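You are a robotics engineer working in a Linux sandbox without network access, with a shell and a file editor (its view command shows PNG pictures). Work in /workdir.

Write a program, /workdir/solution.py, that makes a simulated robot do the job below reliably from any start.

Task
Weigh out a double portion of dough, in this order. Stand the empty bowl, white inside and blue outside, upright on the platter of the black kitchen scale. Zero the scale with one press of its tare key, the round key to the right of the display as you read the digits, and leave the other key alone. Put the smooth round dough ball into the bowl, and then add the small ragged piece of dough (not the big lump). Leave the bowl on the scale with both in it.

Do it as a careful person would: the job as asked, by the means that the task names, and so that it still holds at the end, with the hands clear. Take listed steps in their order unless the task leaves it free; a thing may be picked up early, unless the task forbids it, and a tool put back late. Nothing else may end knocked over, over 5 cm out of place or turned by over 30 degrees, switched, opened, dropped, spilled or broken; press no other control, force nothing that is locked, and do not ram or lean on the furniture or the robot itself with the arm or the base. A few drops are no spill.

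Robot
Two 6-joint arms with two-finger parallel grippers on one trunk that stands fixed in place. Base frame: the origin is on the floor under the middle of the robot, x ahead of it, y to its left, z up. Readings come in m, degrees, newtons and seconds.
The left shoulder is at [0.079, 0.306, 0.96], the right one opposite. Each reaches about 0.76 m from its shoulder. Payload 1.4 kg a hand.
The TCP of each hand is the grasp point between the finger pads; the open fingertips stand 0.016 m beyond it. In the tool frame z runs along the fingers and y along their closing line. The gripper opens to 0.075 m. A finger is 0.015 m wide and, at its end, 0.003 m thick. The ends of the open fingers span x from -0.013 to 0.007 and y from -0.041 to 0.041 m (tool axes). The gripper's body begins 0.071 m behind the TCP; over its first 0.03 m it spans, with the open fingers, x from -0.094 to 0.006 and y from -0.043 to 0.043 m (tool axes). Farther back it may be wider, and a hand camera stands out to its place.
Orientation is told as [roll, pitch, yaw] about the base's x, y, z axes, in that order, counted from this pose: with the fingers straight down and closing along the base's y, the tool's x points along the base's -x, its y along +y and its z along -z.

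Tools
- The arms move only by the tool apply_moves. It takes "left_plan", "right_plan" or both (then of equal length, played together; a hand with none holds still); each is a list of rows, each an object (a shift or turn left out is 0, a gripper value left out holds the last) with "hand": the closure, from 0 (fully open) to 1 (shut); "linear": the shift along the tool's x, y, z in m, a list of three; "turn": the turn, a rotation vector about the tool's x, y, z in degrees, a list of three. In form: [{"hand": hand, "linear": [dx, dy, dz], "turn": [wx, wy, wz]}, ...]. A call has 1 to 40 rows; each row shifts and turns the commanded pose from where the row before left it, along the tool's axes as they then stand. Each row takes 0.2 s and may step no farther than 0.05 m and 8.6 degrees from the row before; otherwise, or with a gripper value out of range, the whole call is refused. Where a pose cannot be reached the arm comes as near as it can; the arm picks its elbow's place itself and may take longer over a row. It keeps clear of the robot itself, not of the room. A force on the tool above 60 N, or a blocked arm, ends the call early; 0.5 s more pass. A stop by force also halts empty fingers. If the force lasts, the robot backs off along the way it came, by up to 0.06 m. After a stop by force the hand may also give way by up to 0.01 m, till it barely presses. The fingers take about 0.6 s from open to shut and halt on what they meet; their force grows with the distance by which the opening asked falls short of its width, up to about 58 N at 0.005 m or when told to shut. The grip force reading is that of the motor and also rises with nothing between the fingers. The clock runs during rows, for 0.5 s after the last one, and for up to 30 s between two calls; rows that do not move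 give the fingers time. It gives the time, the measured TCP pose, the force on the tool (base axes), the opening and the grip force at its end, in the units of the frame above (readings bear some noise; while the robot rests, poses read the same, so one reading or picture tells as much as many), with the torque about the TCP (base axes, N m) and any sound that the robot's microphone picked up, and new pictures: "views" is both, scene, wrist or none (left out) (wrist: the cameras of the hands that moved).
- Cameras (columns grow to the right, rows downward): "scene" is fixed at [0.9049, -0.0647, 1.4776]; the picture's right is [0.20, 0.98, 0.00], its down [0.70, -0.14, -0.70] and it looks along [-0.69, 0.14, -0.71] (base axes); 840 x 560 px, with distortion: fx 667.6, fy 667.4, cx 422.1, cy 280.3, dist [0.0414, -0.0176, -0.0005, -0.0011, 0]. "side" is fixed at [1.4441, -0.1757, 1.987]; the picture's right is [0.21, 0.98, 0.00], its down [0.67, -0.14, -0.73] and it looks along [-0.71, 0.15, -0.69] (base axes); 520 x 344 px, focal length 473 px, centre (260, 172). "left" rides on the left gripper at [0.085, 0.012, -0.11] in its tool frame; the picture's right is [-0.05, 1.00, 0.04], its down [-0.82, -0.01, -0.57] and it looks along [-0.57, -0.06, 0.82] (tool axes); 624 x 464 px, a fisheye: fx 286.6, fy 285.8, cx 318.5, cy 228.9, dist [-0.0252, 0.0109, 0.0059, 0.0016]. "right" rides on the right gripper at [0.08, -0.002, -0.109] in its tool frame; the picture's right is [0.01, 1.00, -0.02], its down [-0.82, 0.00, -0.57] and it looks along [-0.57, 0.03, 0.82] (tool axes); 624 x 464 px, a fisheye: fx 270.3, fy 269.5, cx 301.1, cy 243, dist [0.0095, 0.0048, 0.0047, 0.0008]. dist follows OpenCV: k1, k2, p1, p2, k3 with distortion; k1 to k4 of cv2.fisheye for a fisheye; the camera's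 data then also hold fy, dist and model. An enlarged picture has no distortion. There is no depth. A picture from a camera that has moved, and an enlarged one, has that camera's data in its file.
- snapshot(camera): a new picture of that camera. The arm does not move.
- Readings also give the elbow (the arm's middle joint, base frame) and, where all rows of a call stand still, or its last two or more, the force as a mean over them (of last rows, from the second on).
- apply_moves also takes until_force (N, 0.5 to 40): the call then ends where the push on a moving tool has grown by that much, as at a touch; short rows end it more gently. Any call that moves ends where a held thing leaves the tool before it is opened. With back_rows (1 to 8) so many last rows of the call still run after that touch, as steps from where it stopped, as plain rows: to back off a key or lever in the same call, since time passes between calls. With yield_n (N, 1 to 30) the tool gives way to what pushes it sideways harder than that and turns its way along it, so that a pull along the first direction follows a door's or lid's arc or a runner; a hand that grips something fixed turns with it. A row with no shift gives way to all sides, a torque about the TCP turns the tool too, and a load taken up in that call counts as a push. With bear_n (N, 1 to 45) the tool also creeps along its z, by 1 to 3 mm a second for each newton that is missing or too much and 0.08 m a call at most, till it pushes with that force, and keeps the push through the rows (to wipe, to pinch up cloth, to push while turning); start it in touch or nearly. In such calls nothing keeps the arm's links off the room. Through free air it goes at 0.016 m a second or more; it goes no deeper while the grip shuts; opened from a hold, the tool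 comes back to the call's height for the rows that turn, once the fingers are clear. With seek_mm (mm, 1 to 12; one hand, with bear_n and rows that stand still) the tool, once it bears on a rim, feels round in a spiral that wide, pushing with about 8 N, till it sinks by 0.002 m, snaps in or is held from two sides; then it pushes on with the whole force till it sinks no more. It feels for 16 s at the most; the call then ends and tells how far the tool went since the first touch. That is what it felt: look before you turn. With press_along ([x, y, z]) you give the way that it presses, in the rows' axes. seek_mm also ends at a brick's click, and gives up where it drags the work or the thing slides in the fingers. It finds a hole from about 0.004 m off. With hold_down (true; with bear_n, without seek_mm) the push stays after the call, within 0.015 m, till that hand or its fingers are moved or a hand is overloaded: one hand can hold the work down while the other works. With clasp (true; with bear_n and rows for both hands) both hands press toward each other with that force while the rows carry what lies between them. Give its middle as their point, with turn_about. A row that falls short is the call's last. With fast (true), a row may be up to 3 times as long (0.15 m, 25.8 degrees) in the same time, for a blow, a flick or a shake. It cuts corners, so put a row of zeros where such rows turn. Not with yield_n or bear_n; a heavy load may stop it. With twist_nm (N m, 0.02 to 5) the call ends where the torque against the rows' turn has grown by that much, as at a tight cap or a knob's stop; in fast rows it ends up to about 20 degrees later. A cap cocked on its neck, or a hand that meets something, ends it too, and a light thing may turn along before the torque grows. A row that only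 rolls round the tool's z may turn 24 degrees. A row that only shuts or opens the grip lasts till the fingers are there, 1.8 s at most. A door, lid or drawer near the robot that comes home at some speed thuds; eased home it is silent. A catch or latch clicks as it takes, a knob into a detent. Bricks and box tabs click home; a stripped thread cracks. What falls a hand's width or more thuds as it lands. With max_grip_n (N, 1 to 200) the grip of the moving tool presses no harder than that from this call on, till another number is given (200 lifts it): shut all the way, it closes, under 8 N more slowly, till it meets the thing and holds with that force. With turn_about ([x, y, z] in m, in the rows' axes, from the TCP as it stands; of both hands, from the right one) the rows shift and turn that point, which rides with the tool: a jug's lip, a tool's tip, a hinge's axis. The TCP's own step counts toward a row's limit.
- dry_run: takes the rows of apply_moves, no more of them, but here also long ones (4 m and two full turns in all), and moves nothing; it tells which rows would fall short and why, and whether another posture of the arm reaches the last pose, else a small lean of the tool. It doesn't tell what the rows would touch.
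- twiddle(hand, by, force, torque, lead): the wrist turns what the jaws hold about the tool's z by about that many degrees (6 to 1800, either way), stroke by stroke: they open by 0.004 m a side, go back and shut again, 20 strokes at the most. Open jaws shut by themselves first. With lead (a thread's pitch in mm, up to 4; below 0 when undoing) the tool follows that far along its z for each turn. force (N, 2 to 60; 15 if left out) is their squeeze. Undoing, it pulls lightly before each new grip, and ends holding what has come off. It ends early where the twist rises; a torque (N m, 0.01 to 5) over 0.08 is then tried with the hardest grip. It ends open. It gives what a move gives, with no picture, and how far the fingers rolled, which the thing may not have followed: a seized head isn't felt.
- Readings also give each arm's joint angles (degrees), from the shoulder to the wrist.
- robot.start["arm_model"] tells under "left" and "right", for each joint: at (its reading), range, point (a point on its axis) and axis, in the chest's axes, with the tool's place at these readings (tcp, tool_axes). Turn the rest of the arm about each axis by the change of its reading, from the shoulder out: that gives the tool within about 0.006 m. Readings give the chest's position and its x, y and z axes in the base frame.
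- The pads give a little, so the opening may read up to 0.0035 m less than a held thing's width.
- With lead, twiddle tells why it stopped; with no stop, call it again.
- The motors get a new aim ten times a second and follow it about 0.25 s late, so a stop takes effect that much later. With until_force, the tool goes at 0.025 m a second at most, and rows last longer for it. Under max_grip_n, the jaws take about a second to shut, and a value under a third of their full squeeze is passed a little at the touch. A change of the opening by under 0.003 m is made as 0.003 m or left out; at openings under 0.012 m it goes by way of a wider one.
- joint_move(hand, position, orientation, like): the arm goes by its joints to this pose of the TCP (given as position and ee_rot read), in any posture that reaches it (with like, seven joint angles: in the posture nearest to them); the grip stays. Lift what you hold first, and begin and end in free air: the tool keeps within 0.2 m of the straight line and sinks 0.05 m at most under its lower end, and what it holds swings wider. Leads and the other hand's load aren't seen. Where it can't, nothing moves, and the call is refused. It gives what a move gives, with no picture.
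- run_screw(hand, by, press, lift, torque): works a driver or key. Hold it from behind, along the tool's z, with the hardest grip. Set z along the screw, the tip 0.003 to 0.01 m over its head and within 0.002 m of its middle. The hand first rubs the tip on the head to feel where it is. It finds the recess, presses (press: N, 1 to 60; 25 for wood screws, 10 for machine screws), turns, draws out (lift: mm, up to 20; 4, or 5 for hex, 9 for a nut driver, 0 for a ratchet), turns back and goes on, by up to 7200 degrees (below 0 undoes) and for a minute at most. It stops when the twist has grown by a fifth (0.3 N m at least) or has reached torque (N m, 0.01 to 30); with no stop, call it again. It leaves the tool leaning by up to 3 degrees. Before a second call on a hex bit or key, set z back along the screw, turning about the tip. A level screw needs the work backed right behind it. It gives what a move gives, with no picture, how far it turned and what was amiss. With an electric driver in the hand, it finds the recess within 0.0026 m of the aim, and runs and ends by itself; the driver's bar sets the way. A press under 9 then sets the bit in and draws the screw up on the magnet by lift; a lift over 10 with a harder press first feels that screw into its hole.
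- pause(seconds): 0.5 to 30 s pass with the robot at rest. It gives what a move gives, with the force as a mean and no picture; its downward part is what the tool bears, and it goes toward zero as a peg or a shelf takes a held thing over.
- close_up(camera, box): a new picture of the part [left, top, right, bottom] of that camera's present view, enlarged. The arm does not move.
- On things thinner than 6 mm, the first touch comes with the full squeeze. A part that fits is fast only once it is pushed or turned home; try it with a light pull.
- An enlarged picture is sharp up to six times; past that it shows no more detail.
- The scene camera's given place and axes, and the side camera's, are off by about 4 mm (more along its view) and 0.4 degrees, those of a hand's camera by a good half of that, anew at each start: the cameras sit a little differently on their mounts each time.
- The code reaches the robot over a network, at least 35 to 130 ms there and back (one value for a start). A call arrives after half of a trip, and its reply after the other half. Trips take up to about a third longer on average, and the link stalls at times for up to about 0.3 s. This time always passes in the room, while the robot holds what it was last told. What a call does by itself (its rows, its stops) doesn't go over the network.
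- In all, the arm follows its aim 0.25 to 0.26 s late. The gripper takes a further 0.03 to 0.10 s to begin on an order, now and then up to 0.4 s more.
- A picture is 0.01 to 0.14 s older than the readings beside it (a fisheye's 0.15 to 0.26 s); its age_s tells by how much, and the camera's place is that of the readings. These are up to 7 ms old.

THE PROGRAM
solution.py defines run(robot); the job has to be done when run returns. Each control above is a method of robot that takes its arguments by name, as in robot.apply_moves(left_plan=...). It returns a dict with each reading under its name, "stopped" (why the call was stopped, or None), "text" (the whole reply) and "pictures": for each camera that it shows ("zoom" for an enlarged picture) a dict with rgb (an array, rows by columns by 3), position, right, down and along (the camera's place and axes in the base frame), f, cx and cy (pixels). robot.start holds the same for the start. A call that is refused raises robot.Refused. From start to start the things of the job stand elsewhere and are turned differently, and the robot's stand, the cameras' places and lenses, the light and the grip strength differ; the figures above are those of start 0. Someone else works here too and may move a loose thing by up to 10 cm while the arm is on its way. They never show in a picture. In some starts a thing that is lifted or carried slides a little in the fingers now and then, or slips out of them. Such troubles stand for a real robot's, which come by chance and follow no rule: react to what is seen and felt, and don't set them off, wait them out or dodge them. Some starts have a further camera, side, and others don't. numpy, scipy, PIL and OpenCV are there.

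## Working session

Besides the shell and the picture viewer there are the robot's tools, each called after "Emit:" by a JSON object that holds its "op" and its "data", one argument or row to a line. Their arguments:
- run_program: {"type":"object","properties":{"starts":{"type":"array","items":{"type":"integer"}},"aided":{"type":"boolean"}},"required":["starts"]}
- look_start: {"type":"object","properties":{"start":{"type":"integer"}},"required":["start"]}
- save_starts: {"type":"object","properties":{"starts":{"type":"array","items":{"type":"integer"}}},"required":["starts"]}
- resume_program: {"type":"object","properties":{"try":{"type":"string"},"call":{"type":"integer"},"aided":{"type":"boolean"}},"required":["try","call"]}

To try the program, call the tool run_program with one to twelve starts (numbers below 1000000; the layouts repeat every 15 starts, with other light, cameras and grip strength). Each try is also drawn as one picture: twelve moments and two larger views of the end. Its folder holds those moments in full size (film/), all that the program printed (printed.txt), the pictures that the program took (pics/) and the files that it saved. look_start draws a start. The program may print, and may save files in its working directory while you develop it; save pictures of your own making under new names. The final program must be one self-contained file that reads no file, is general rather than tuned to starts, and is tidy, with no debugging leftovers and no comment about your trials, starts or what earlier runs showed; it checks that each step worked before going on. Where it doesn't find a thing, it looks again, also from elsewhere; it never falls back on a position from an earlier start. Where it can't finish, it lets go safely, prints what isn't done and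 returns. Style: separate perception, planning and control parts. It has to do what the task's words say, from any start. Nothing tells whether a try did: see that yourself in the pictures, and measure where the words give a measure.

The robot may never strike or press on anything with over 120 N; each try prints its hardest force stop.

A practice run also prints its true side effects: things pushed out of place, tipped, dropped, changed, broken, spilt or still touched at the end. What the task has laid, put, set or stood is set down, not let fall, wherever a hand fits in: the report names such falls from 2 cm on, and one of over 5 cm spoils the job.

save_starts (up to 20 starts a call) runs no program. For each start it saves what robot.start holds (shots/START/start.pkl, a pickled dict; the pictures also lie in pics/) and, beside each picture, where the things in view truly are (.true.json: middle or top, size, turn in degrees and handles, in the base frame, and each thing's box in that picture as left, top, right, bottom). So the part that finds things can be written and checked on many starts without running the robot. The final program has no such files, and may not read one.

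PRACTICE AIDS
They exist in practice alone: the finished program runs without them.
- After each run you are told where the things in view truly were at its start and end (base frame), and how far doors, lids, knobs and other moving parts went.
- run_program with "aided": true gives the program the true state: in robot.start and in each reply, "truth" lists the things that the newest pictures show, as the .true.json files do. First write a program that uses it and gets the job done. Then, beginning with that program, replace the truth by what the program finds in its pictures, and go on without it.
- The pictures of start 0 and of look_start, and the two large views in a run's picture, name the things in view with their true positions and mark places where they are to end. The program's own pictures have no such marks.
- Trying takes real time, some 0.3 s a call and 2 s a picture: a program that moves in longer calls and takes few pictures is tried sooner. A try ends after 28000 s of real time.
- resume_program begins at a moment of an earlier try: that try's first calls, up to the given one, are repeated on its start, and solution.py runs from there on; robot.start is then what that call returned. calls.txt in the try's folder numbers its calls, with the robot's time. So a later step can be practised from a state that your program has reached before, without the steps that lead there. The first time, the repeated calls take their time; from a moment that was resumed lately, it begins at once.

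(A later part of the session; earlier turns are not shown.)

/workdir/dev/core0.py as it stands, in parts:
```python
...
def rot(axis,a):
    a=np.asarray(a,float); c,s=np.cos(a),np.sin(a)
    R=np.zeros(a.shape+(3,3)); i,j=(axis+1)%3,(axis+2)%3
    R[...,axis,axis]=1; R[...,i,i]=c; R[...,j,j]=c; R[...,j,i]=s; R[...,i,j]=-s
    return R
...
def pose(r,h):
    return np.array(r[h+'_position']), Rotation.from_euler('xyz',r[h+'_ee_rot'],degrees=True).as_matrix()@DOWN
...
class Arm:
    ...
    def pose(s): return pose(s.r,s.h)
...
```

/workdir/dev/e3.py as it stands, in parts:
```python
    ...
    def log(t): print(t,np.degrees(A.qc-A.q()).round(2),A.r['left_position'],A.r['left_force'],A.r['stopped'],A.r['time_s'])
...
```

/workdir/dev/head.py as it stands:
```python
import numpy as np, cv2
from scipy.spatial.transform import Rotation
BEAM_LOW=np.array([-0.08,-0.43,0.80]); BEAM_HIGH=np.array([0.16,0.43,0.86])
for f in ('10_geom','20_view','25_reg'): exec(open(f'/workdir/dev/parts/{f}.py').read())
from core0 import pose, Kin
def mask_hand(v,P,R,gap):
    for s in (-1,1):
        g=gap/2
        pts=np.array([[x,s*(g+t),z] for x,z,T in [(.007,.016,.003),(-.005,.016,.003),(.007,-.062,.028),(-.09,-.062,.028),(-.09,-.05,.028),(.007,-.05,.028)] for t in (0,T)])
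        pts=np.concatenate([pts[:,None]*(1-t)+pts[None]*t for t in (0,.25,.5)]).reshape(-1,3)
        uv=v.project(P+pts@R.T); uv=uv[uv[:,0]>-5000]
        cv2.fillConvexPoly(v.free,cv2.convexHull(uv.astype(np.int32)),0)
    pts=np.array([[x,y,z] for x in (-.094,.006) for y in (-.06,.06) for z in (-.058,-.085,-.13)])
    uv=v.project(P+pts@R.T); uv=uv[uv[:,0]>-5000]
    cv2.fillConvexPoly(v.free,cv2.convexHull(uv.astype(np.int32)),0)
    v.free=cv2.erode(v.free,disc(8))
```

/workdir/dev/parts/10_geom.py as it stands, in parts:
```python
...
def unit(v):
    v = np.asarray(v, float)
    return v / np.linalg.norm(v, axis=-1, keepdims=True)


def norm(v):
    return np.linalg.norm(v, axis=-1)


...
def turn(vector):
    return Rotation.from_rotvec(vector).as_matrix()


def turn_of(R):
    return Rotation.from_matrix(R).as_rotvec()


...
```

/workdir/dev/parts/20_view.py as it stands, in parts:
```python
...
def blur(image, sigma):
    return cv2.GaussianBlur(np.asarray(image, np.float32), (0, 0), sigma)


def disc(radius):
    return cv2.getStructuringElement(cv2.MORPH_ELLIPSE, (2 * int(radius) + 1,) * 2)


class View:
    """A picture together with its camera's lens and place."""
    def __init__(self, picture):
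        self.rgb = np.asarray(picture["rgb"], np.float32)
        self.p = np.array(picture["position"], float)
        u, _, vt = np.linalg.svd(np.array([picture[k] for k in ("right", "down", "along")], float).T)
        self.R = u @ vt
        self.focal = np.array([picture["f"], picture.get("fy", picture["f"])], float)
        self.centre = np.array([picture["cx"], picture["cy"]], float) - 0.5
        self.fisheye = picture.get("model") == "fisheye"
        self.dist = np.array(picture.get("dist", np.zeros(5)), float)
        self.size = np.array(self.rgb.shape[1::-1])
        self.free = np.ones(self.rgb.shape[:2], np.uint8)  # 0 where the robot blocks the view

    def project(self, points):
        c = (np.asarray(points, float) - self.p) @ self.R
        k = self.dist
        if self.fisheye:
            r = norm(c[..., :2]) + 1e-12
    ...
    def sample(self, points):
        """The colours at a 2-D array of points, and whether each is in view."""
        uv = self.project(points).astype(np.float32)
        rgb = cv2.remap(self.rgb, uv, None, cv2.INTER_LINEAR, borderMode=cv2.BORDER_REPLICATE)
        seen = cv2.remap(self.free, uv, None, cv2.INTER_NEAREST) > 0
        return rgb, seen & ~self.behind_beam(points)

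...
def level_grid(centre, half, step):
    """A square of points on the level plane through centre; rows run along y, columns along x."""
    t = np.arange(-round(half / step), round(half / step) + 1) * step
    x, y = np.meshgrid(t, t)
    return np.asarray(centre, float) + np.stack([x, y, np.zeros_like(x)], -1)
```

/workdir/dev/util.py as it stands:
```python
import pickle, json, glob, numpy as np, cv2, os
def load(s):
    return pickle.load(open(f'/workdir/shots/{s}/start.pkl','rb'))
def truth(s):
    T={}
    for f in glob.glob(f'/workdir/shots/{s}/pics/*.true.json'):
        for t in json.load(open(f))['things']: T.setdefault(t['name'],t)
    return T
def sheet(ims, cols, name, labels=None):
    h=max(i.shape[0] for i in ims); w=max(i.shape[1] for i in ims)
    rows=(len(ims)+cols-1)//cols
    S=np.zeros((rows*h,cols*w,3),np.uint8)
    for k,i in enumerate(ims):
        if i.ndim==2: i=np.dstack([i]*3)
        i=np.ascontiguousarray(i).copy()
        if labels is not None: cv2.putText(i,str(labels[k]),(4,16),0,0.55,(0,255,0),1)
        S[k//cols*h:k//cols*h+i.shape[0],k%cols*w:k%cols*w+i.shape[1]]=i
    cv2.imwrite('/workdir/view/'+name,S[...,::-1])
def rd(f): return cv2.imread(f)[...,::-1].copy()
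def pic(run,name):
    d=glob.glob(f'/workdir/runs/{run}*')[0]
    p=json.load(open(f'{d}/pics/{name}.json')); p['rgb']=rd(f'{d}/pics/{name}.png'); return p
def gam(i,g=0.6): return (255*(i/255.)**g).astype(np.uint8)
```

Emit:
{"op": "save_starts", "data": {
  "starts": [20,21,22,23,24,25,26,27,28,29,30,31,32,33,34,35,36,37,38,39]
}}

```text
shots/20: start.pkl, pics/000_scene.true.json, pics/000_right.true.json, pics/000_left.true.json, pics/000_side.true.json
shots/21: start.pkl, pics/000_scene.true.json, pics/000_right.true.json, pics/000_left.true.json, pics/000_side.true.json
shots/22: start.pkl, pics/000_scene.true.json, pics/000_right.true.json, pics/000_left.true.json, pics/000_side.true.json
shots/23: start.pkl, pics/000_scene.true.json, pics/000_right.true.json, pics/000_left.true.json, pics/000_side.true.json
shots/24: start.pkl, pics/000_scene.true.json, pics/000_right.true.json, pics/000_left.true.json, pics/000_side.true.json
shots/25: start.pkl, pics/000_scene.true.json, pics/000_right.true.json, pics/000_left.true.json, pics/000_side.true.json
shots/26: start.pkl, pics/000_scene.true.json, pics/000_right.true.json, pics/000_left.true.json, pics/000_side.true.json
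shots/27: start.pkl, pics/000_scene.true.json, pics/000_right.true.json, pics/000_left.true.json, pics/000_side.true.json
shots/28: start.pkl, pics/000_scene.true.json, pics/000_right.true.json, pics/000_left.true.json, pics/000_side.true.json
shots/29: start.pkl, pics/000_scene.true.json, pics/000_right.true.json, pics/000_left.true.json, pics/000_side.true.json
shots/30: start.pkl, pics/000_scene.true.json, pics/000_right.true.json, pics/000_left.true.json, pics/000_side.true.json
shots/31: start.pkl, pics/000_scene.true.json, pics/000_right.true.json, pics/000_left.true.json, pics/000_side.true.json
shots/32: start.pkl, pics/000_scene.true.json, pics/000_right.true.json, pics/000_left.true.json, pics/000_side.true.json
shots/33: start.pkl, pics/000_scene.true.json, pics/000_right.true.json, pics/000_left.true.json, pics/000_side.true.json
shots/34: start.pkl, pics/000_scene.true.json, pics/000_right.true.json, pics/000_left.true.json, pics/000_side.true.json
shots/35: start.pkl, pics/000_scene.true.json, pics/000_right.true.json, pics/000_left.true.json, pics/000_side.true.json
shots/36: start.pkl, pics/000_scene.true.json, pics/000_right.true.json, pics/000_left.true.json, pics/000_side.true.json
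shots/37: start.pkl, pics/000_scene.true.json, pics/000_right.true.json, pics/000_left.true.json, pics/000_side.true.json
shots/38: start.pkl, pics/000_scene.true.json, pics/000_right.true.json, pics/000_left.true.json, pics/000_side.true.json
shots/39: start.pkl, pics/000_scene.true.json, pics/000_right.true.json, pics/000_left.true.json, pics/000_side.true.json
```

Emit:
{"op": "save_starts", "data": {
  "starts": [40,41,42,43,44,45,46,47,48,49,50,51,52,53,54,55,56,57,58,59]
}}

```text
shots/40: start.pkl, pics/000_scene.true.json, pics/000_right.true.json, pics/000_left.true.json, pics/000_side.true.json
shots/41: start.pkl, pics/000_scene.true.json, pics/000_right.true.json, pics/000_left.true.json, pics/000_side.true.json
shots/42: start.pkl, pics/000_scene.true.json, pics/000_right.true.json, pics/000_left.true.json, pics/000_side.true.json
shots/43: start.pkl, pics/000_scene.true.json, pics/000_right.true.json, pics/000_left.true.json, pics/000_side.true.json
shots/44: start.pkl, pics/000_scene.true.json, pics/000_right.true.json, pics/000_left.true.json, pics/000_side.true.json
shots/45: start.pkl, pics/000_scene.true.json, pics/000_right.true.json, pics/000_left.true.json, pics/000_side.true.json
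shots/46: start.pkl, pics/000_scene.true.json, pics/000_right.true.json, pics/000_left.true.json, pics/000_side.true.json
shots/47: start.pkl, pics/000_scene.true.json, pics/000_right.true.json, pics/000_left.true.json, pics/000_side.true.json
shots/48: start.pkl, pics/000_scene.true.json, pics/000_right.true.json, pics/000_left.true.json, pics/000_side.true.json
shots/49: start.pkl, pics/000_scene.true.json, pics/000_right.true.json, pics/000_left.true.json, pics/000_side.true.json
shots/50: start.pkl, pics/000_scene.true.json, pics/000_right.true.json, pics/000_left.true.json, pics/000_side.true.json
shots/51: start.pkl, pics/000_scene.true.json, pics/000_right.true.json, pics/000_left.true.json, pics/000_side.true.json
shots/52: start.pkl, pics/000_scene.true.json, pics/000_right.true.json, pics/000_left.true.json, pics/000_side.true.json
shots/53: start.pkl, pics/000_scene.true.json, pics/000_right.true.json, pics/000_left.true.json, pics/000_side.true.json
shots/54: start.pkl, pics/000_scene.true.json, pics/000_right.true.json, pics/000_left.true.json, pics/000_side.true.json
shots/55: start.pkl, pics/000_scene.true.json, pics/000_right.true.json, pics/000_left.true.json, pics/000_side.true.json
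shots/56: start.pkl, pics/000_scene.true.json, pics/000_right.true.json, pics/000_left.true.json, pics/000_side.true.json
shots/57: start.pkl, pics/000_scene.true.json, pics/000_right.true.json, pics/000_left.true.json, pics/000_side.true.json
shots/58: start.pkl, pics/000_scene.true.json, pics/000_right.true.json, pics/000_left.true.json, pics/000_side.true.json
shots/59: start.pkl, pics/000_scene.true.json, pics/000_right.true.json, pics/000_left.true.json, pics/000_side.true.json
```

Emit:
{"op": "save_starts", "data": {
  "starts": [60,61,62,63,64,65,66,67,68,69,70,71,72,73,74,75,76,77,78,79]
}}

```text
shots/60: start.pkl, pics/000_scene.true.json, pics/000_right.true.json, pics/000_left.true.json, pics/000_side.true.json
shots/61: start.pkl, pics/000_scene.true.json, pics/000_right.true.json, pics/000_left.true.json, pics/000_side.true.json
shots/62: start.pkl, pics/000_scene.true.json, pics/000_right.true.json, pics/000_left.true.json, pics/000_side.true.json
shots/63: start.pkl, pics/000_scene.true.json, pics/000_right.true.json, pics/000_left.true.json, pics/000_side.true.json
shots/64: start.pkl, pics/000_scene.true.json, pics/000_right.true.json, pics/000_left.true.json, pics/000_side.true.json
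shots/65: start.pkl, pics/000_scene.true.json, pics/000_right.true.json, pics/000_left.true.json, pics/000_side.true.json
shots/66: start.pkl, pics/000_scene.true.json, pics/000_right.true.json, pics/000_left.true.json, pics/000_side.true.json
shots/67: start.pkl, pics/000_scene.true.json, pics/000_right.true.json, pics/000_left.true.json, pics/000_side.true.json
shots/68: start.pkl, pics/000_scene.true.json, pics/000_right.true.json, pics/000_left.true.json, pics/000_side.true.json
shots/69: start.pkl, pics/000_scene.true.json, pics/000_right.true.json, pics/000_left.true.json, pics/000_side.true.json
shots/70: start.pkl, pics/000_scene.true.json, pics/000_right.true.json, pics/000_left.true.json, pics/000_side.true.json
shots/71: start.pkl, pics/000_scene.true.json, pics/000_right.true.json, pics/000_left.true.json, pics/000_side.true.json
shots/72: start.pkl, pics/000_scene.true.json, pics/000_right.true.json, pics/000_left.true.json, pics/000_side.true.json
shots/73: start.pkl, pics/000_scene.true.json, pics/000_right.true.json, pics/000_left.true.json, pics/000_side.true.json
shots/74: start.pkl, pics/000_scene.true.json, pics/000_right.true.json, pics/000_left.true.json, pics/000_side.true.json
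shots/75: start.pkl, pics/000_scene.true.json, pics/000_right.true.json, pics/000_left.true.json, pics/000_side.true.json
shots/76: start.pkl, pics/000_scene.true.json, pics/000_right.true.json, pics/000_left.true.json, pics/000_side.true.json
shots/77: start.pkl, pics/000_scene.true.json, pics/000_right.true.json, pics/000_left.true.json, pics/000_side.true.json
shots/78: start.pkl, pics/000_scene.true.json, pics/000_right.true.json, pics/000_left.true.json, pics/000_side.true.json
shots/79: start.pkl, pics/000_scene.true.json, pics/000_right.true.json, pics/000_left.true.json, pics/000_side.true.json
```

```bash
cd /workdir/dev; cat >> util.py <<'E'
def ltruth(s):
    T=truth(s)
    for k in range(s%15,80,15):
        for n,t in truth(k).items(): T.setdefault(n,t)
    return T
E
cat > t_colr.py <<'E'
from util import *; from head import *
np.set_printoptions(suppress=True,linewidth=200,precision=2)
ims=[];D=[]
for s in range(80):
    S=load(s); T=ltruth(s); T0=ltruth(s%15)
    if any(np.abs(np.array(T[n]['centre'])-T0[n]['centre']).max()>.003 for n in ('dough ball','torn dough piece','cereal bowl')) or T['cereal bowl']['size']!=T0['cereal bowl']['size']: print('differs',s)
    if 'side' not in S['pictures']: print('noside',s,end=' ')
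    v=View(S['pictures']['scene'])
    m=(np.array(T['dough ball']['centre'])+T['torn dough piece']['centre'])/2
    u=v.project(m); ims.append(cv2.resize(cv2.getRectSubPix(S['pictures']['scene']['rgb'],(130,110),tuple(u)),None,fx=1.3,fy=1.3))
    for t in json.load(open(f'../shots/{s}/pics/000_scene.true.json'))['things']:
        if t['name'] in ('dough ball','torn dough piece') and 'box' in t:
            b=t['box']; c=((b[0]+b[2])/2,(b[1]+b[3])/2); L=np.log(v.rgb+8)
            a=np.median(cv2.getRectSubPix(L,(9,9),c).reshape(-1,3),0); w=np.median(cv2.getRectSubPix(L,(55,55),c).reshape(-1,3),0)
            D.append([t['name']=='dough ball',a[1]-w[1],(a[1]-a[0])-(w[1]-w[0]),(a[2]-a[1])-(w[2]-w[1]),w[1]-w[0],w[2]-w[1]])
D=np.array(D)
for k in (1,0): print(np.percentile(D[D[:,0]==k],[0,5,25,50,75,95,100],axis=0).T[1:])
sheet(ims,10,'a.png',list(range(80)))
E
python3 t_colr.py
```

```text
[[ 0.01  0.34  0.5   0.61  0.71  0.85  0.93]
 [-0.06 -0.01  0.04  0.07  0.1   0.14  0.18]
 [-0.32 -0.15 -0.03  0.02  0.06  0.16  0.23]
 [-0.3  -0.2  -0.16 -0.11 -0.07 -0.    0.05]
 [-0.44 -0.3  -0.21 -0.18 -0.13 -0.06  0.01]]
[[ 0.26  0.31  0.41  0.5   0.58  0.68  0.79]
 [ 0.01  0.03  0.06  0.08  0.12  0.16  0.17]
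 [-0.09 -0.07 -0.02  0.03  0.06  0.12  0.19]
 [-0.29 -0.2  -0.16 -0.12 -0.07 -0.    0.05]
 [-0.42 -0.3  -0.21 -0.18 -0.14 -0.08  0.02]]
```

View /workdir/view/a.png

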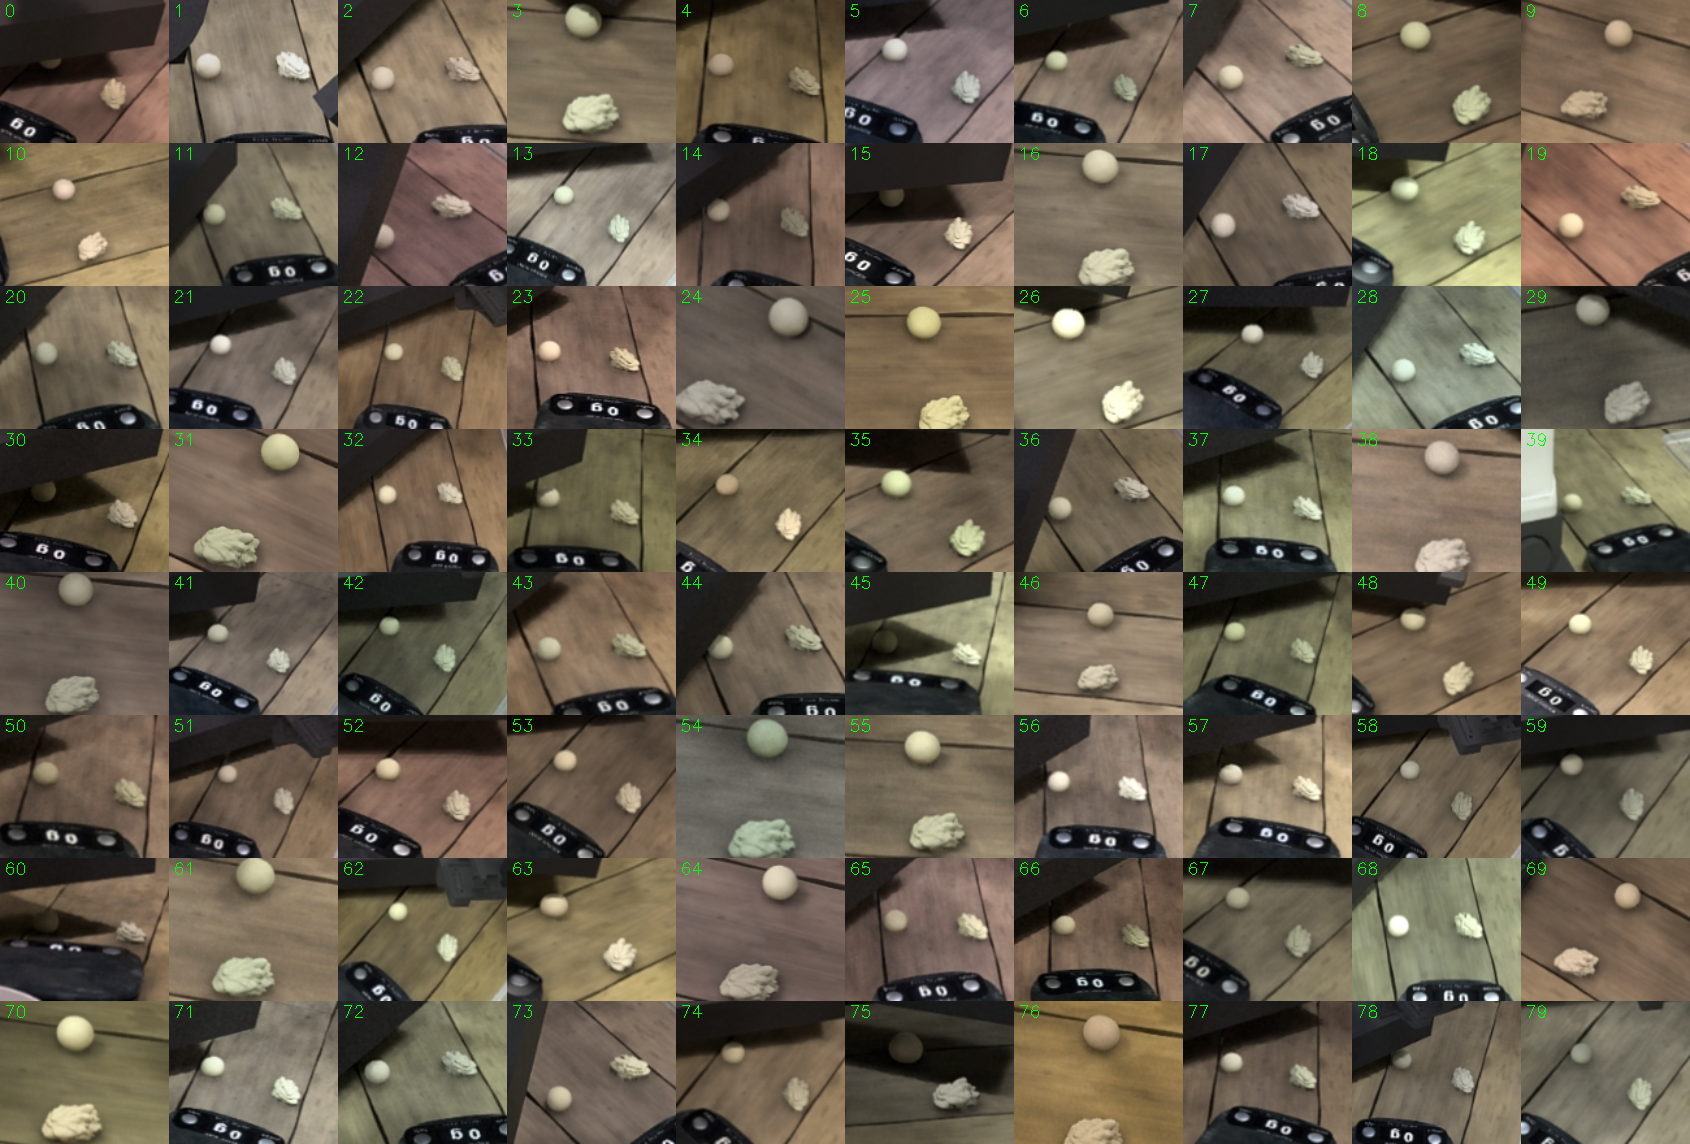

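```bash
cd /workdir/dev; python3 -c "
from util import *
L=[]
for s in range(80):
    c=load(s)['pictures']['scene']; L.append((s,*c['position'].round(2).tolist(),int(np.degrees(np.arcsin(-c['along'][2]))),int(c['f']),c['rgb'].shape[1]))
print(sorted(L,key=lambda x:x[4])[:10]);print(sorted(L,key=lambda x:x[4])[-4:]);print(sorted(L,key=lambda x:x[5])[-8:]);print(sorted(L,key=lambda x:x[5])[:4]);print(sorted(L,key=lambda x:x[1])[:6])
K=[16,24,25,29,39,45,54,60,75,76,30,70]
sheet([cv2.resize(load(s)['pictures']['scene']['rgb'],(540,360),interpolation=cv2.INTER_AREA) for s in K],3,'a.png',K)
"
```

```text
[(60, 0.99, -0.42, 1.02, 10, 761, 840), (75, 1.02, 0.51, 1.08, 13, 784, 840), (45, 0.95, -0.44, 1.14, 19, 754, 840), (39, -0.11, -1.04, 1.43, 30, 761, 840), (55, 0.96, -0.01, 1.29, 32, 746, 840), (35, 1.03, 0.1, 1.31, 33, 736, 840), (54, 0.87, 0.06, 1.26, 33, 769, 840), (70, 0.94, 0.08, 1.3, 33, 769, 840), (24, 0.73, 0.36, 1.25, 34, 697, 840), (30, 0.9, -0.33, 1.33, 34, 726, 840)]
[(51, 0.76, -0.22, 1.57, 57, 528, 840), (22, 0.76, -0.25, 1.59, 58, 522, 840), (62, 0.83, -0.02, 1.62, 60, 528, 840), (58, 0.78, -0.06, 1.61, 61, 532, 840)]
[(3, 0.78, 0.65, 1.38, 37, 778, 840), (26, 0.9, 0.36, 1.42, 40, 784, 840), (72, 0.73, -0.45, 1.46, 41, 784, 840), (73, 0.39, -0.56, 1.59, 50, 784, 840), (75, 1.02, 0.51, 1.08, 13, 784, 840), (61, 0.85, -0.02, 1.37, 40, 792, 840), (9, 1.01, 0.28, 1.59, 41, 800, 840), (40, 0.77, -0.01, 1.53, 52, 800, 840)]
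[(22, 0.76, -0.25, 1.59, 58, 522, 840), (51, 0.76, -0.22, 1.57, 57, 528, 840), (62, 0.83, -0.02, 1.62, 60, 528, 840), (58, 0.78, -0.06, 1.61, 61, 532, 840)]
[(39, -0.11, -1.04, 1.43, 30, 761, 840), (1, 0.09, -0.67, 1.48, 49, 748, 840), (73, 0.39, -0.56, 1.59, 50, 784, 840), (12, 0.42, -0.51, 1.51, 42, 754, 840), (36, 0.42, -0.55, 1.55, 49, 715, 840), (19, 0.43, -0.64, 1.5, 44, 754, 840)]
```

View /workdir/view/a.png

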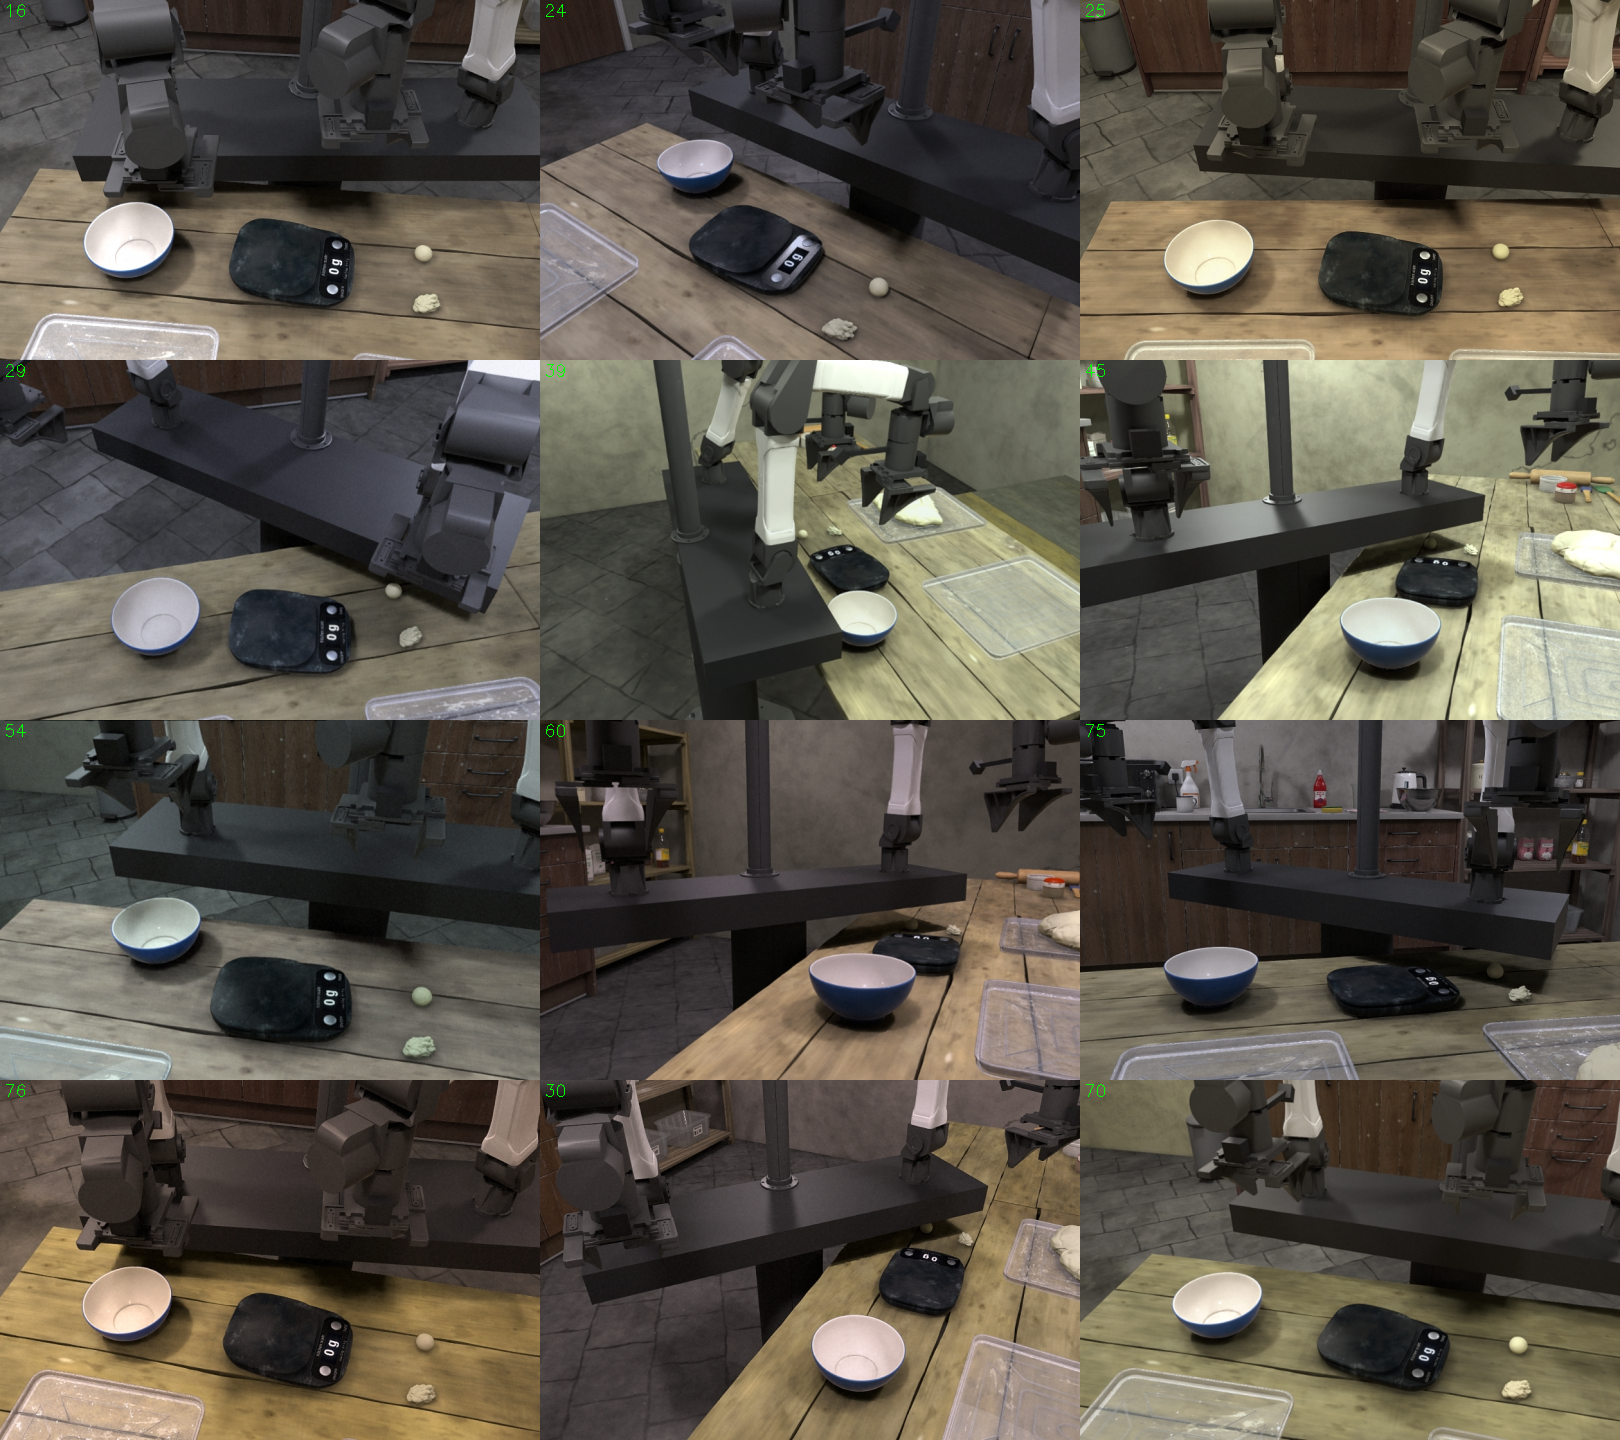

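```bash
cd /workdir/dev; cat > parts/25_reg.py <<'E'
def grain(view, grid):
    """The pattern of the table's top on a level grid, freed of the lighting, and where it is seen."""
    rgb, seen = view.sample(grid)
    if not seen.any():
        return np.zeros(seen.shape, np.float32), np.zeros(seen.shape, np.float32)
    grey = rgb.mean(-1)
    step = grid[0, 1, 0] - grid[0, 0, 0]
    tone = cv2.medianBlur(grey.astype(np.uint8), 2 * int(0.02 / step) + 1)
    seen &= tone > 0.45 * np.percentile(grey[seen], 85)
    inside = cv2.erode(seen.astype(np.uint8), disc(2)).astype(np.float32)
    level = np.log(grey + 25) * inside
    detail = (blur(level, 1) / (blur(inside, 1) + 1e-4) - blur(level, 4) / (blur(inside, 4) + 1e-4)) * inside
    return detail / np.sqrt(blur(detail ** 2, 4) + 0.008 ** 2), inside


def grid_flow(view, points):
    """How points of a level plane shift in x and y when the camera shifts and turns: shape (..., 2, 6)."""
    way = points - view.p
    motion = np.concatenate([np.broadcast_to(np.eye(3), way.shape[:-1] + (3, 3)),
                             np.cross(np.eye(3), way[..., None, :])], -2)
    slope = (way[..., :2] / way[..., 2:])[..., None, :]
    return np.swapaxes(motion[..., :2] - slope * motion[..., 2:], -1, -2)


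class Table:
    """The table's grain in the scene picture: the map in which the hands' true places are found."""

    def __init__(self, scene):
        self.scene = scene
        self.z = TABLE_GUESS
        self.drift = np.zeros(7)  # corrections so far: the scene camera's shift and turn, the table's height
        self.prior = np.diag(1 / np.array([0.003] * 3 + [0.005] * 3 + [0.03]) ** 2)

    def adopt(self, picture):
        """A later picture of the scene camera, with that camera's corrected place."""
        view = View(picture)
        view.shift(self.drift[:6])
        return view

    def vote(self, view, span):
        """Turns the view by the rotation, up to span about each axis, on which most patches agree."""
        height = view.p[2] - self.z
        step, half, reach = max(0.002, height / 110), 10, 24
        grid = level_grid([*view.p[:2], self.z], min(2.5 * height, 0.55), step)
        mine, inside = grain(view, grid)
        theirs, known = grain(self.scene, grid)
        theirs = np.pad(theirs, reach)
        t = np.linspace(-span, span, 2 * int(span / 0.013) + 1)
        turns = np.stack(np.meshgrid(t, t, t), -1).reshape(-1, 3)
        moves = np.c_[np.cross(turns, view.p - view.pivot), turns]
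        votes = -0.1 * norm(turns)
        for i, j in itertools.product(range(half, len(grid) - half, half), repeat=2):
            patch = np.s_[i - half:i + half + 1, j - half:j + half + 1]
            if inside[patch].mean() > 0.7 and known[patch].any():
                around = theirs[i - half:i + half + 1 + 2 * reach, j - half:j + half + 1 + 2 * reach]
                match = cv2.matchTemplate(around, mine[patch], cv2.TM_CCORR) / mine[patch].size
                match = np.pad(cv2.dilate(np.maximum(match, 0) ** 2, np.ones((3, 3))), 1)
                shift = np.rint(grid_flow(view, grid[i, j]) @ moves.T / step).astype(int)
                column, row = np.clip(shift + reach + 1, 0, 2 * reach + 2)
                votes += match[row, column]
        view.shift(moves[votes.argmax()])

    def register(self, view, span, survey=False):
        """Moves a hand view to where its grain matches the map; gives the matched area and the place's covariance.

        With survey, the table's height and the scene camera's place are corrected as well."""
        first_p, first_R = view.p.copy(), view.R.copy()
        at_tcp = np.eye(6)
        at_tcp[:3, 3:] = np.cross(np.eye(3), view.pivot - view.p).T
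        prior = at_tcp.T @ np.diag(1 / np.array([0.004] * 3 + [0.06] * 3) ** 2) @ at_tcp
        if survey:
            prior = block_diag(prior, self.prior)
        self.vote(view, span)
        for step in [0.005] * 5 + [0.003] * 4 + [0.0018] * 3:
            height = view.p[2] - self.z
            grid = level_grid([*view.p[:2], self.z], min(2.5 * height, 0.45), step)
            (mine, inside), (theirs, known) = grain(view, grid), grain(self.scene, grid)
            match = 2 * blur(mine * theirs, 6) / (blur(mine ** 2 + theirs ** 2, 6) + 0.1) * inside * known
            used = match > 0.3
            points = grid[used]
            weight = 0.05 * np.minimum(2 * match[used] - 0.6, 1) ** 2
            weight /= 1 + (norm(points - view.p) ** 2 / height / 0.6) ** 2
            flow = grid_flow(view, points)
            drift = np.r_[view.p - first_p, turn_of(view.R @ first_R.T)]
            if survey:
                other = grid_flow(self.scene, points)
                flow = np.concatenate([flow, -other, (other - flow)[..., 2:3]], -1)
                drift = np.r_[drift, self.drift]
            gy, gx = np.gradient((mine + theirs) / 2 / step)
            J = gx[used, None] * flow[:, 0] + gy[used, None] * flow[:, 1]
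            information = J.T @ (J * weight[:, None]) + prior
            change = np.linalg.solve(information, J.T @ (weight * (mine - theirs)[used]) - prior @ drift)
            view.shift(change[:6])
            if survey:
                self.correct(change[6:])
        return (match > 0.55).sum() * step ** 2, np.linalg.inv(information[:6, :6])

    def correct(self, change):
        self.drift += change
        self.scene.shift(change[:6])
        self.z += change[6]


E
python3 - <<'E'
import re
f='parts/20_view.py'; s=open(f).read()
s=s.replace('''blocks the view
''','''blocks the view
        self.pivot = self.p  # the point whose place is best known: of a hand's camera, the TCP

    def shift(self, change):
        self.p, self.R = self.p + change[:3], turn(change[3:]) @ self.R
''')
open(f,'w').write(s)
s=open('head.py').read().replace('import numpy as np, cv2','import numpy as np, cv2, itertools\nfrom scipy.linalg import block_diag\ncv2.setNumThreads(1)'); open('head.py','w').write(s)
E
cat > t_sur.py <<'E'
from util import *; from head import *; import time,sys
np.set_printoptions(suppress=True,linewidth=200)
res={}
for s in range(int(sys.argv[1]),80,2):
    S=load(s); T=ltruth(s); zt=T['cereal bowl']['foot_top_z'][0]
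    tb=Table(View(S['pictures']['scene']))
    v=View(S['pictures']['left']); P,R=pose(S,'left'); mask_hand(v,P,R,.075); v.pivot=P; R0=v.R.copy(); t=time.time()
    a,C=tb.register(v,np.radians(8),True)
    res[s]=(tb.z,tb.drift,v.p,v.R)
    print('%d:A%.0f,dz%.0f,r%.0f'%(s,a*1e4,(tb.z-zt)*1e3,np.degrees(norm(turn_of(v.R@R0.T)))),end='  ')
print(time.time()-t)
pickle.dump(res,open(f'sur{sys.argv[1]}.pkl','wb'))
E
export OMP_NUM_THREADS=1; python3 t_sur.py 0 > o0 & python3 t_sur.py 1 >o1; wait; cat o0 o1
python3 -c "
from util import *; from head import *
ims=[]
def rect(v,c,yaw,z):
    g=level_grid([0,0,0],.13,.0004)@rot(2,np.radians(yaw)).T+[c[0],c[1],z]
    im=gam(v.sample(g)[0],.5)[::-1].copy()
    for k in range(25,651,50): im[k,::5]=(0,255,255); im[::5,k]=(0,255,255)
    return im
ims.append(rect(View(pic('002','001_zoom')),[.268+.005,.201-.002],-136,.741))
o=pickle.load(open('../runs/005_start10/e2.pkl','rb')); r=o['views'][8]; tb=Table(View(o['scene']['pictures']['scene'])); tb.z=.716
v=View(r['pictures']['left']); P,R=pose(r,'left'); mask_hand(v,P,R,.075); v.pivot=P; print(tb.register(v,.14)[0])
ims.append(rect(v,[.334+.001,-.064-.005],175,.737))
v=View(load(60)['pictures']['scene']); c=np.array([.435,-.046,.72]); d=unit((c-v.p)*[1,1,0]); e=np.cross(d,UP)
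g=level_grid([0,0,0],.13,.0004); im=gam(v.sample(c+g[...,:1]*e+g[...,1:2]*UP)[0],.5)[::-1].copy()
for k in range(25,651,50): im[k,::5]=(0,255,255); im[::5,k]=(0,255,255)
ims.append(im); sheet([i[:,70:580] for i in ims],3,'a.png')
"
```

```text
Traceback (most recent call last):
  File "/workdir/dev/t_sur.py", line 6, in <module>
    tb=Table(View(S['pictures']['scene']))
  File "<string>", line 30, in __init__
NameError: name 'TABLE_GUESS' is not defined
Traceback (most recent call last):
  File "/workdir/dev/t_sur.py", line 6, in <module>
    tb=Table(View(S['pictures']['scene']))
  File "<string>", line 30, in __init__
NameError: name 'TABLE_GUESS' is not defined
Traceback (most recent call last):
  File "<string>", line 10, in <module>
    o=pickle.load(open('../runs/005_start10/e2.pkl','rb')); r=o['views'][8]; tb=Table(View(o['scene']['pictures']['scene'])); tb.z=.716
                                                                                ~~~~~^^^^^^^^^^^^^^^^^^^^^^^^^^^^^^^^^^^^^^^
  File "<string>", line 30, in __init__
NameError: name 'TABLE_GUESS' is not defined
```

View /workdir/view/a.png

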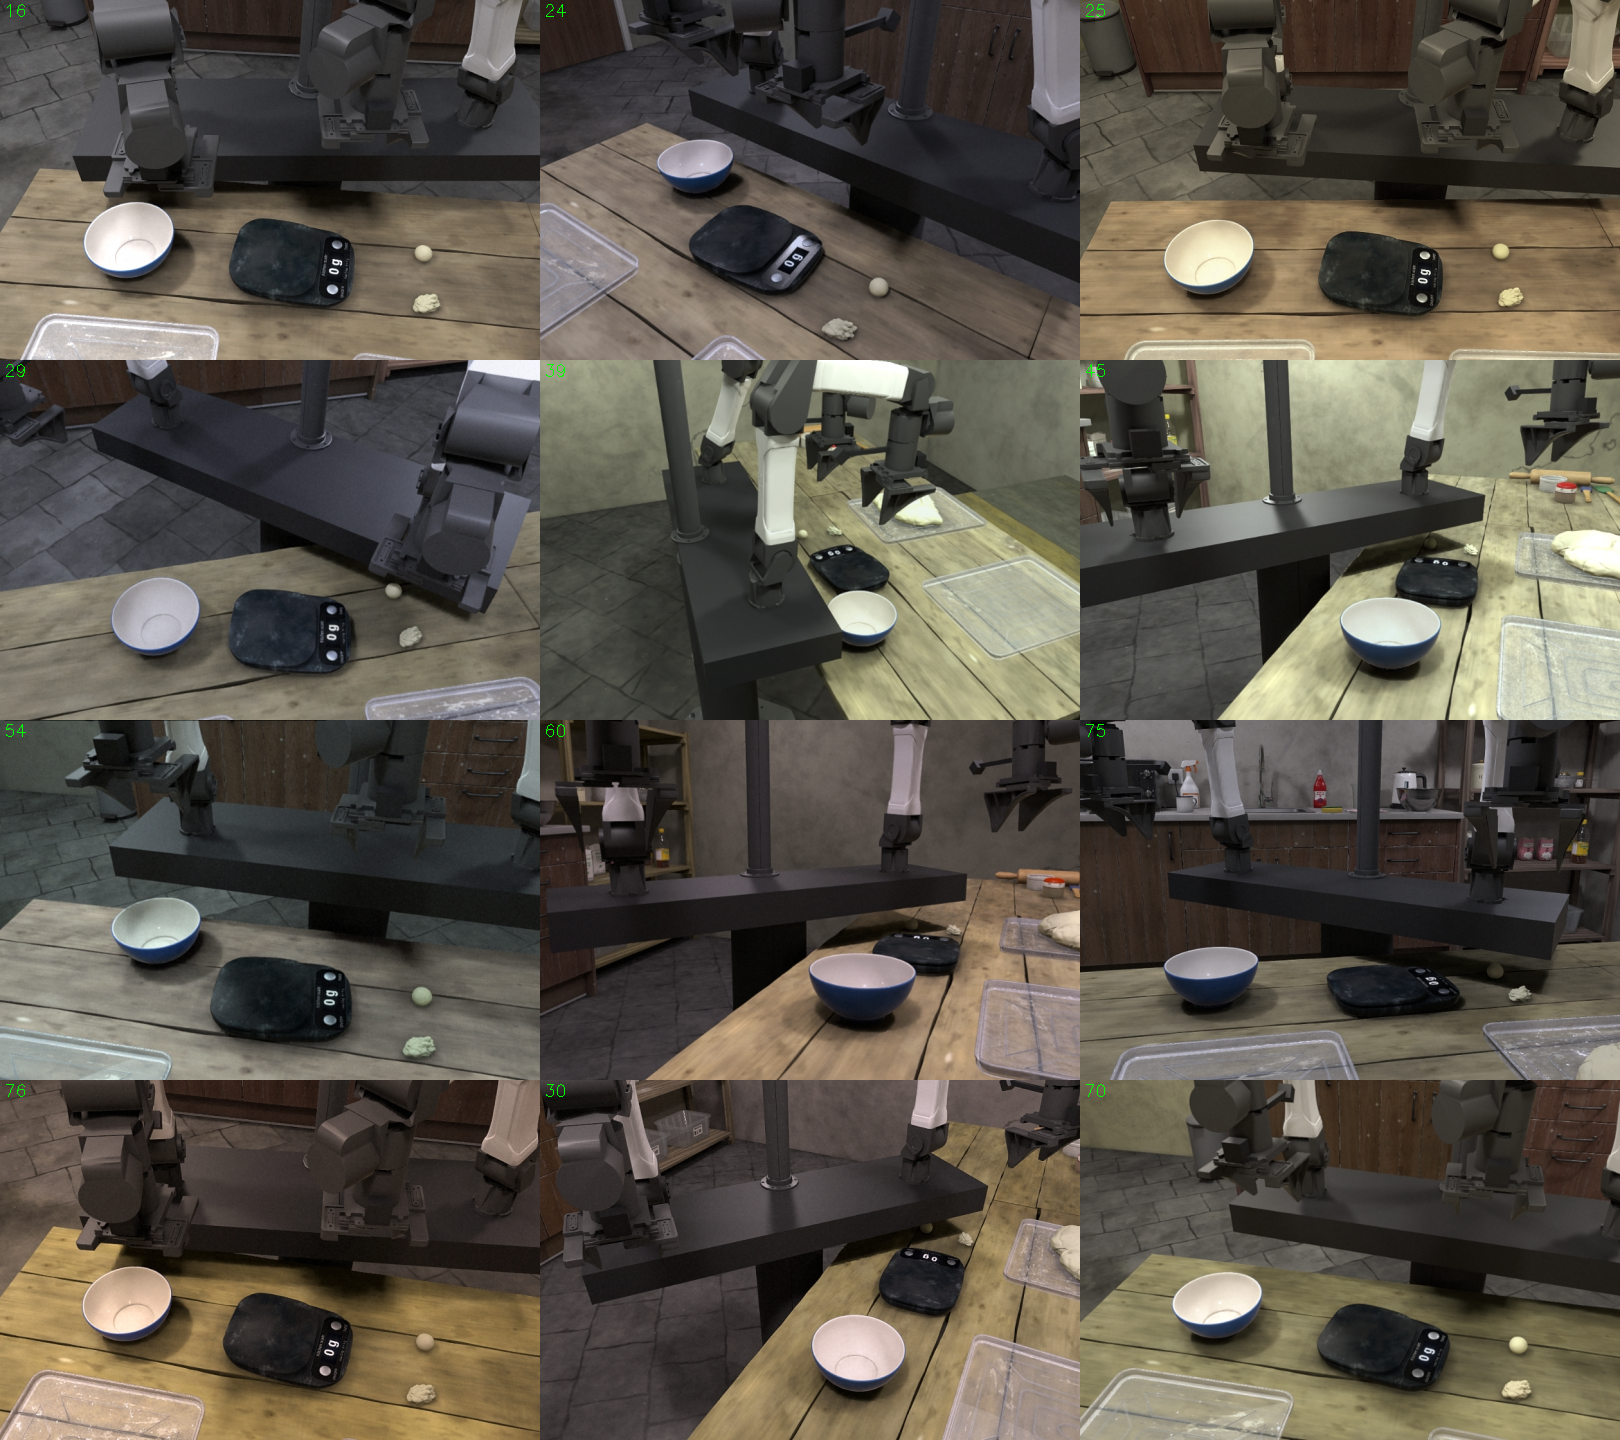

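```bash
cd /workdir/dev; sed -i 's/^BEAM_LOW/TABLE_GUESS=0.72\nBEAM_LOW/' head.py
export OMP_NUM_THREADS=1; python3 t_sur.py 0 > o0 & python3 t_sur.py 1 >o1; wait; cat o0 o1
python3 -c "
from util import *; from head import *
ims=[]
def rect(v,c,yaw,z):
    g=level_grid([0,0,0],.13,.0004)@rot(2,np.radians(yaw)).T+[c[0],c[1],z]
    im=gam(v.sample(g)[0],.5)[::-1].copy()
    for k in range(25,651,50): im[k,::5]=(0,255,255); im[::5,k]=(0,255,255)
    return im
ims.append(rect(View(pic('002','001_zoom')),[.268+.005,.201-.002],-136,.741))
o=pickle.load(open('../runs/005_start10/e2.pkl','rb')); r=o['views'][8]; tb=Table(View(o['scene']['pictures']['scene'])); tb.z=.716
v=View(r['pictures']['left']); P,R=pose(r,'left'); mask_hand(v,P,R,.075); v.pivot=P; print(tb.register(v,.14)[0])
ims.append(rect(v,[.334+.001,-.064-.005],175,.737))
v=View(load(60)['pictures']['scene']); c=np.array([.435,-.046,.72]); d=unit((c-v.p)*[1,1,0]); e=np.cross(d,UP)
g=level_grid([0,0,0],.13,.0004); im=gam(v.sample(c+g[...,:1]*e+g[...,1:2]*UP)[0],.5)[::-1].copy()
for k in range(25,651,50): im[k,::5]=(0,255,255); im[::5,k]=(0,255,255)
ims.append(im); sheet([i[:,70:580] for i in ims],3,'b.png')
"
```

```text
0:A1664,dz-2,r5  2:A1565,dz0,r4  4:A1388,dz0,r2  6:A1228,dz-4,r4  8:A1212,dz-4,r1  10:A2076,dz-2,r6  12:A1065,dz-4,r2  14:A1718,dz-4,r5  16:A1108,dz2,r2  18:A1284,dz-1,r4  20:A1989,dz4,r1  22:A1641,dz-0,r4  24:A1135,dz-5,r2  26:A1029,dz-1,r2  28:A1736,dz-1,r2  30:A1156,dz-1,r5  32:A1868,dz-5,r4  34:A1419,dz0,r2  36:A1718,dz-2,r4  38:A1156,dz-10,r1  40:A1295,dz-0,r6  42:A1528,dz2,r2  44:A1550,dz2,r5  46:A1828,dz-3,r2  48:A1328,dz-0,r5  50:A1156,dz2,r1  52:A1171,dz1,r4  54:A946,dz0,r2  56:A1589,dz-1,r3  58:A2014,dz-0,r1  60:A726,dz1,r5  62:A1689,dz2,r5  64:A1192,dz-3,r3  66:A1211,dz-3,r4  68:A1706,dz3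,r1  70:A1152,dz-5,r6  72:A1419,dz-2,r2  74:A1523,dz2,r5  76:A1126,dz-2,r2  78:A1443,dz2,r4  0.859079122543335
1:A1054,dz5,r2  3:A975,dz-1,r5  5:A1616,dz-0,r1  7:A1437,dz3,r3  9:A1780,dz-1,r2  11:A2046,dz0,r2  13:A1686,dz1,r2  15:A1294,dz2,r5  17:A1659,dz-2,r4  19:A1640,dz3,r3  21:A1688,dz-2,r5  23:A1682,dz2,r1  25:A1348,dz-4,r6  27:A963,dz2,r2  29:A898,dz5,r6  31:A1072,dz-4,r2  33:A1224,dz-1,r4  35:A1095,dz-5,r2  37:A1330,dz-1,r3  39:A1373,dz5,r2  41:A1404,dz1,r2  43:A1690,dz-1,r2  45:A1019,dz1,r5  47:A1359,dz1,r5  49:A1457,dz-2,r2  51:A1467,dz1,r4  53:A1552,dz2,r1  55:A1226,dz-4,r6  57:A1418,dz3,r2  59:A1487,dz-2,r5  61:A1065,dz5,r2  63:A1077,dz-0,r4  65:A1825,dz3,r1  67:A1400,dz1,r3  69:A1521,dz-2,r2  71:A1289,dz-2,r2  73:A1677,dz3,r1  75:A697,dz-3,r4  77:A1448,dz3,r4  79:A2034,dz4,r3  0.9280009269714355
0.1937196
```

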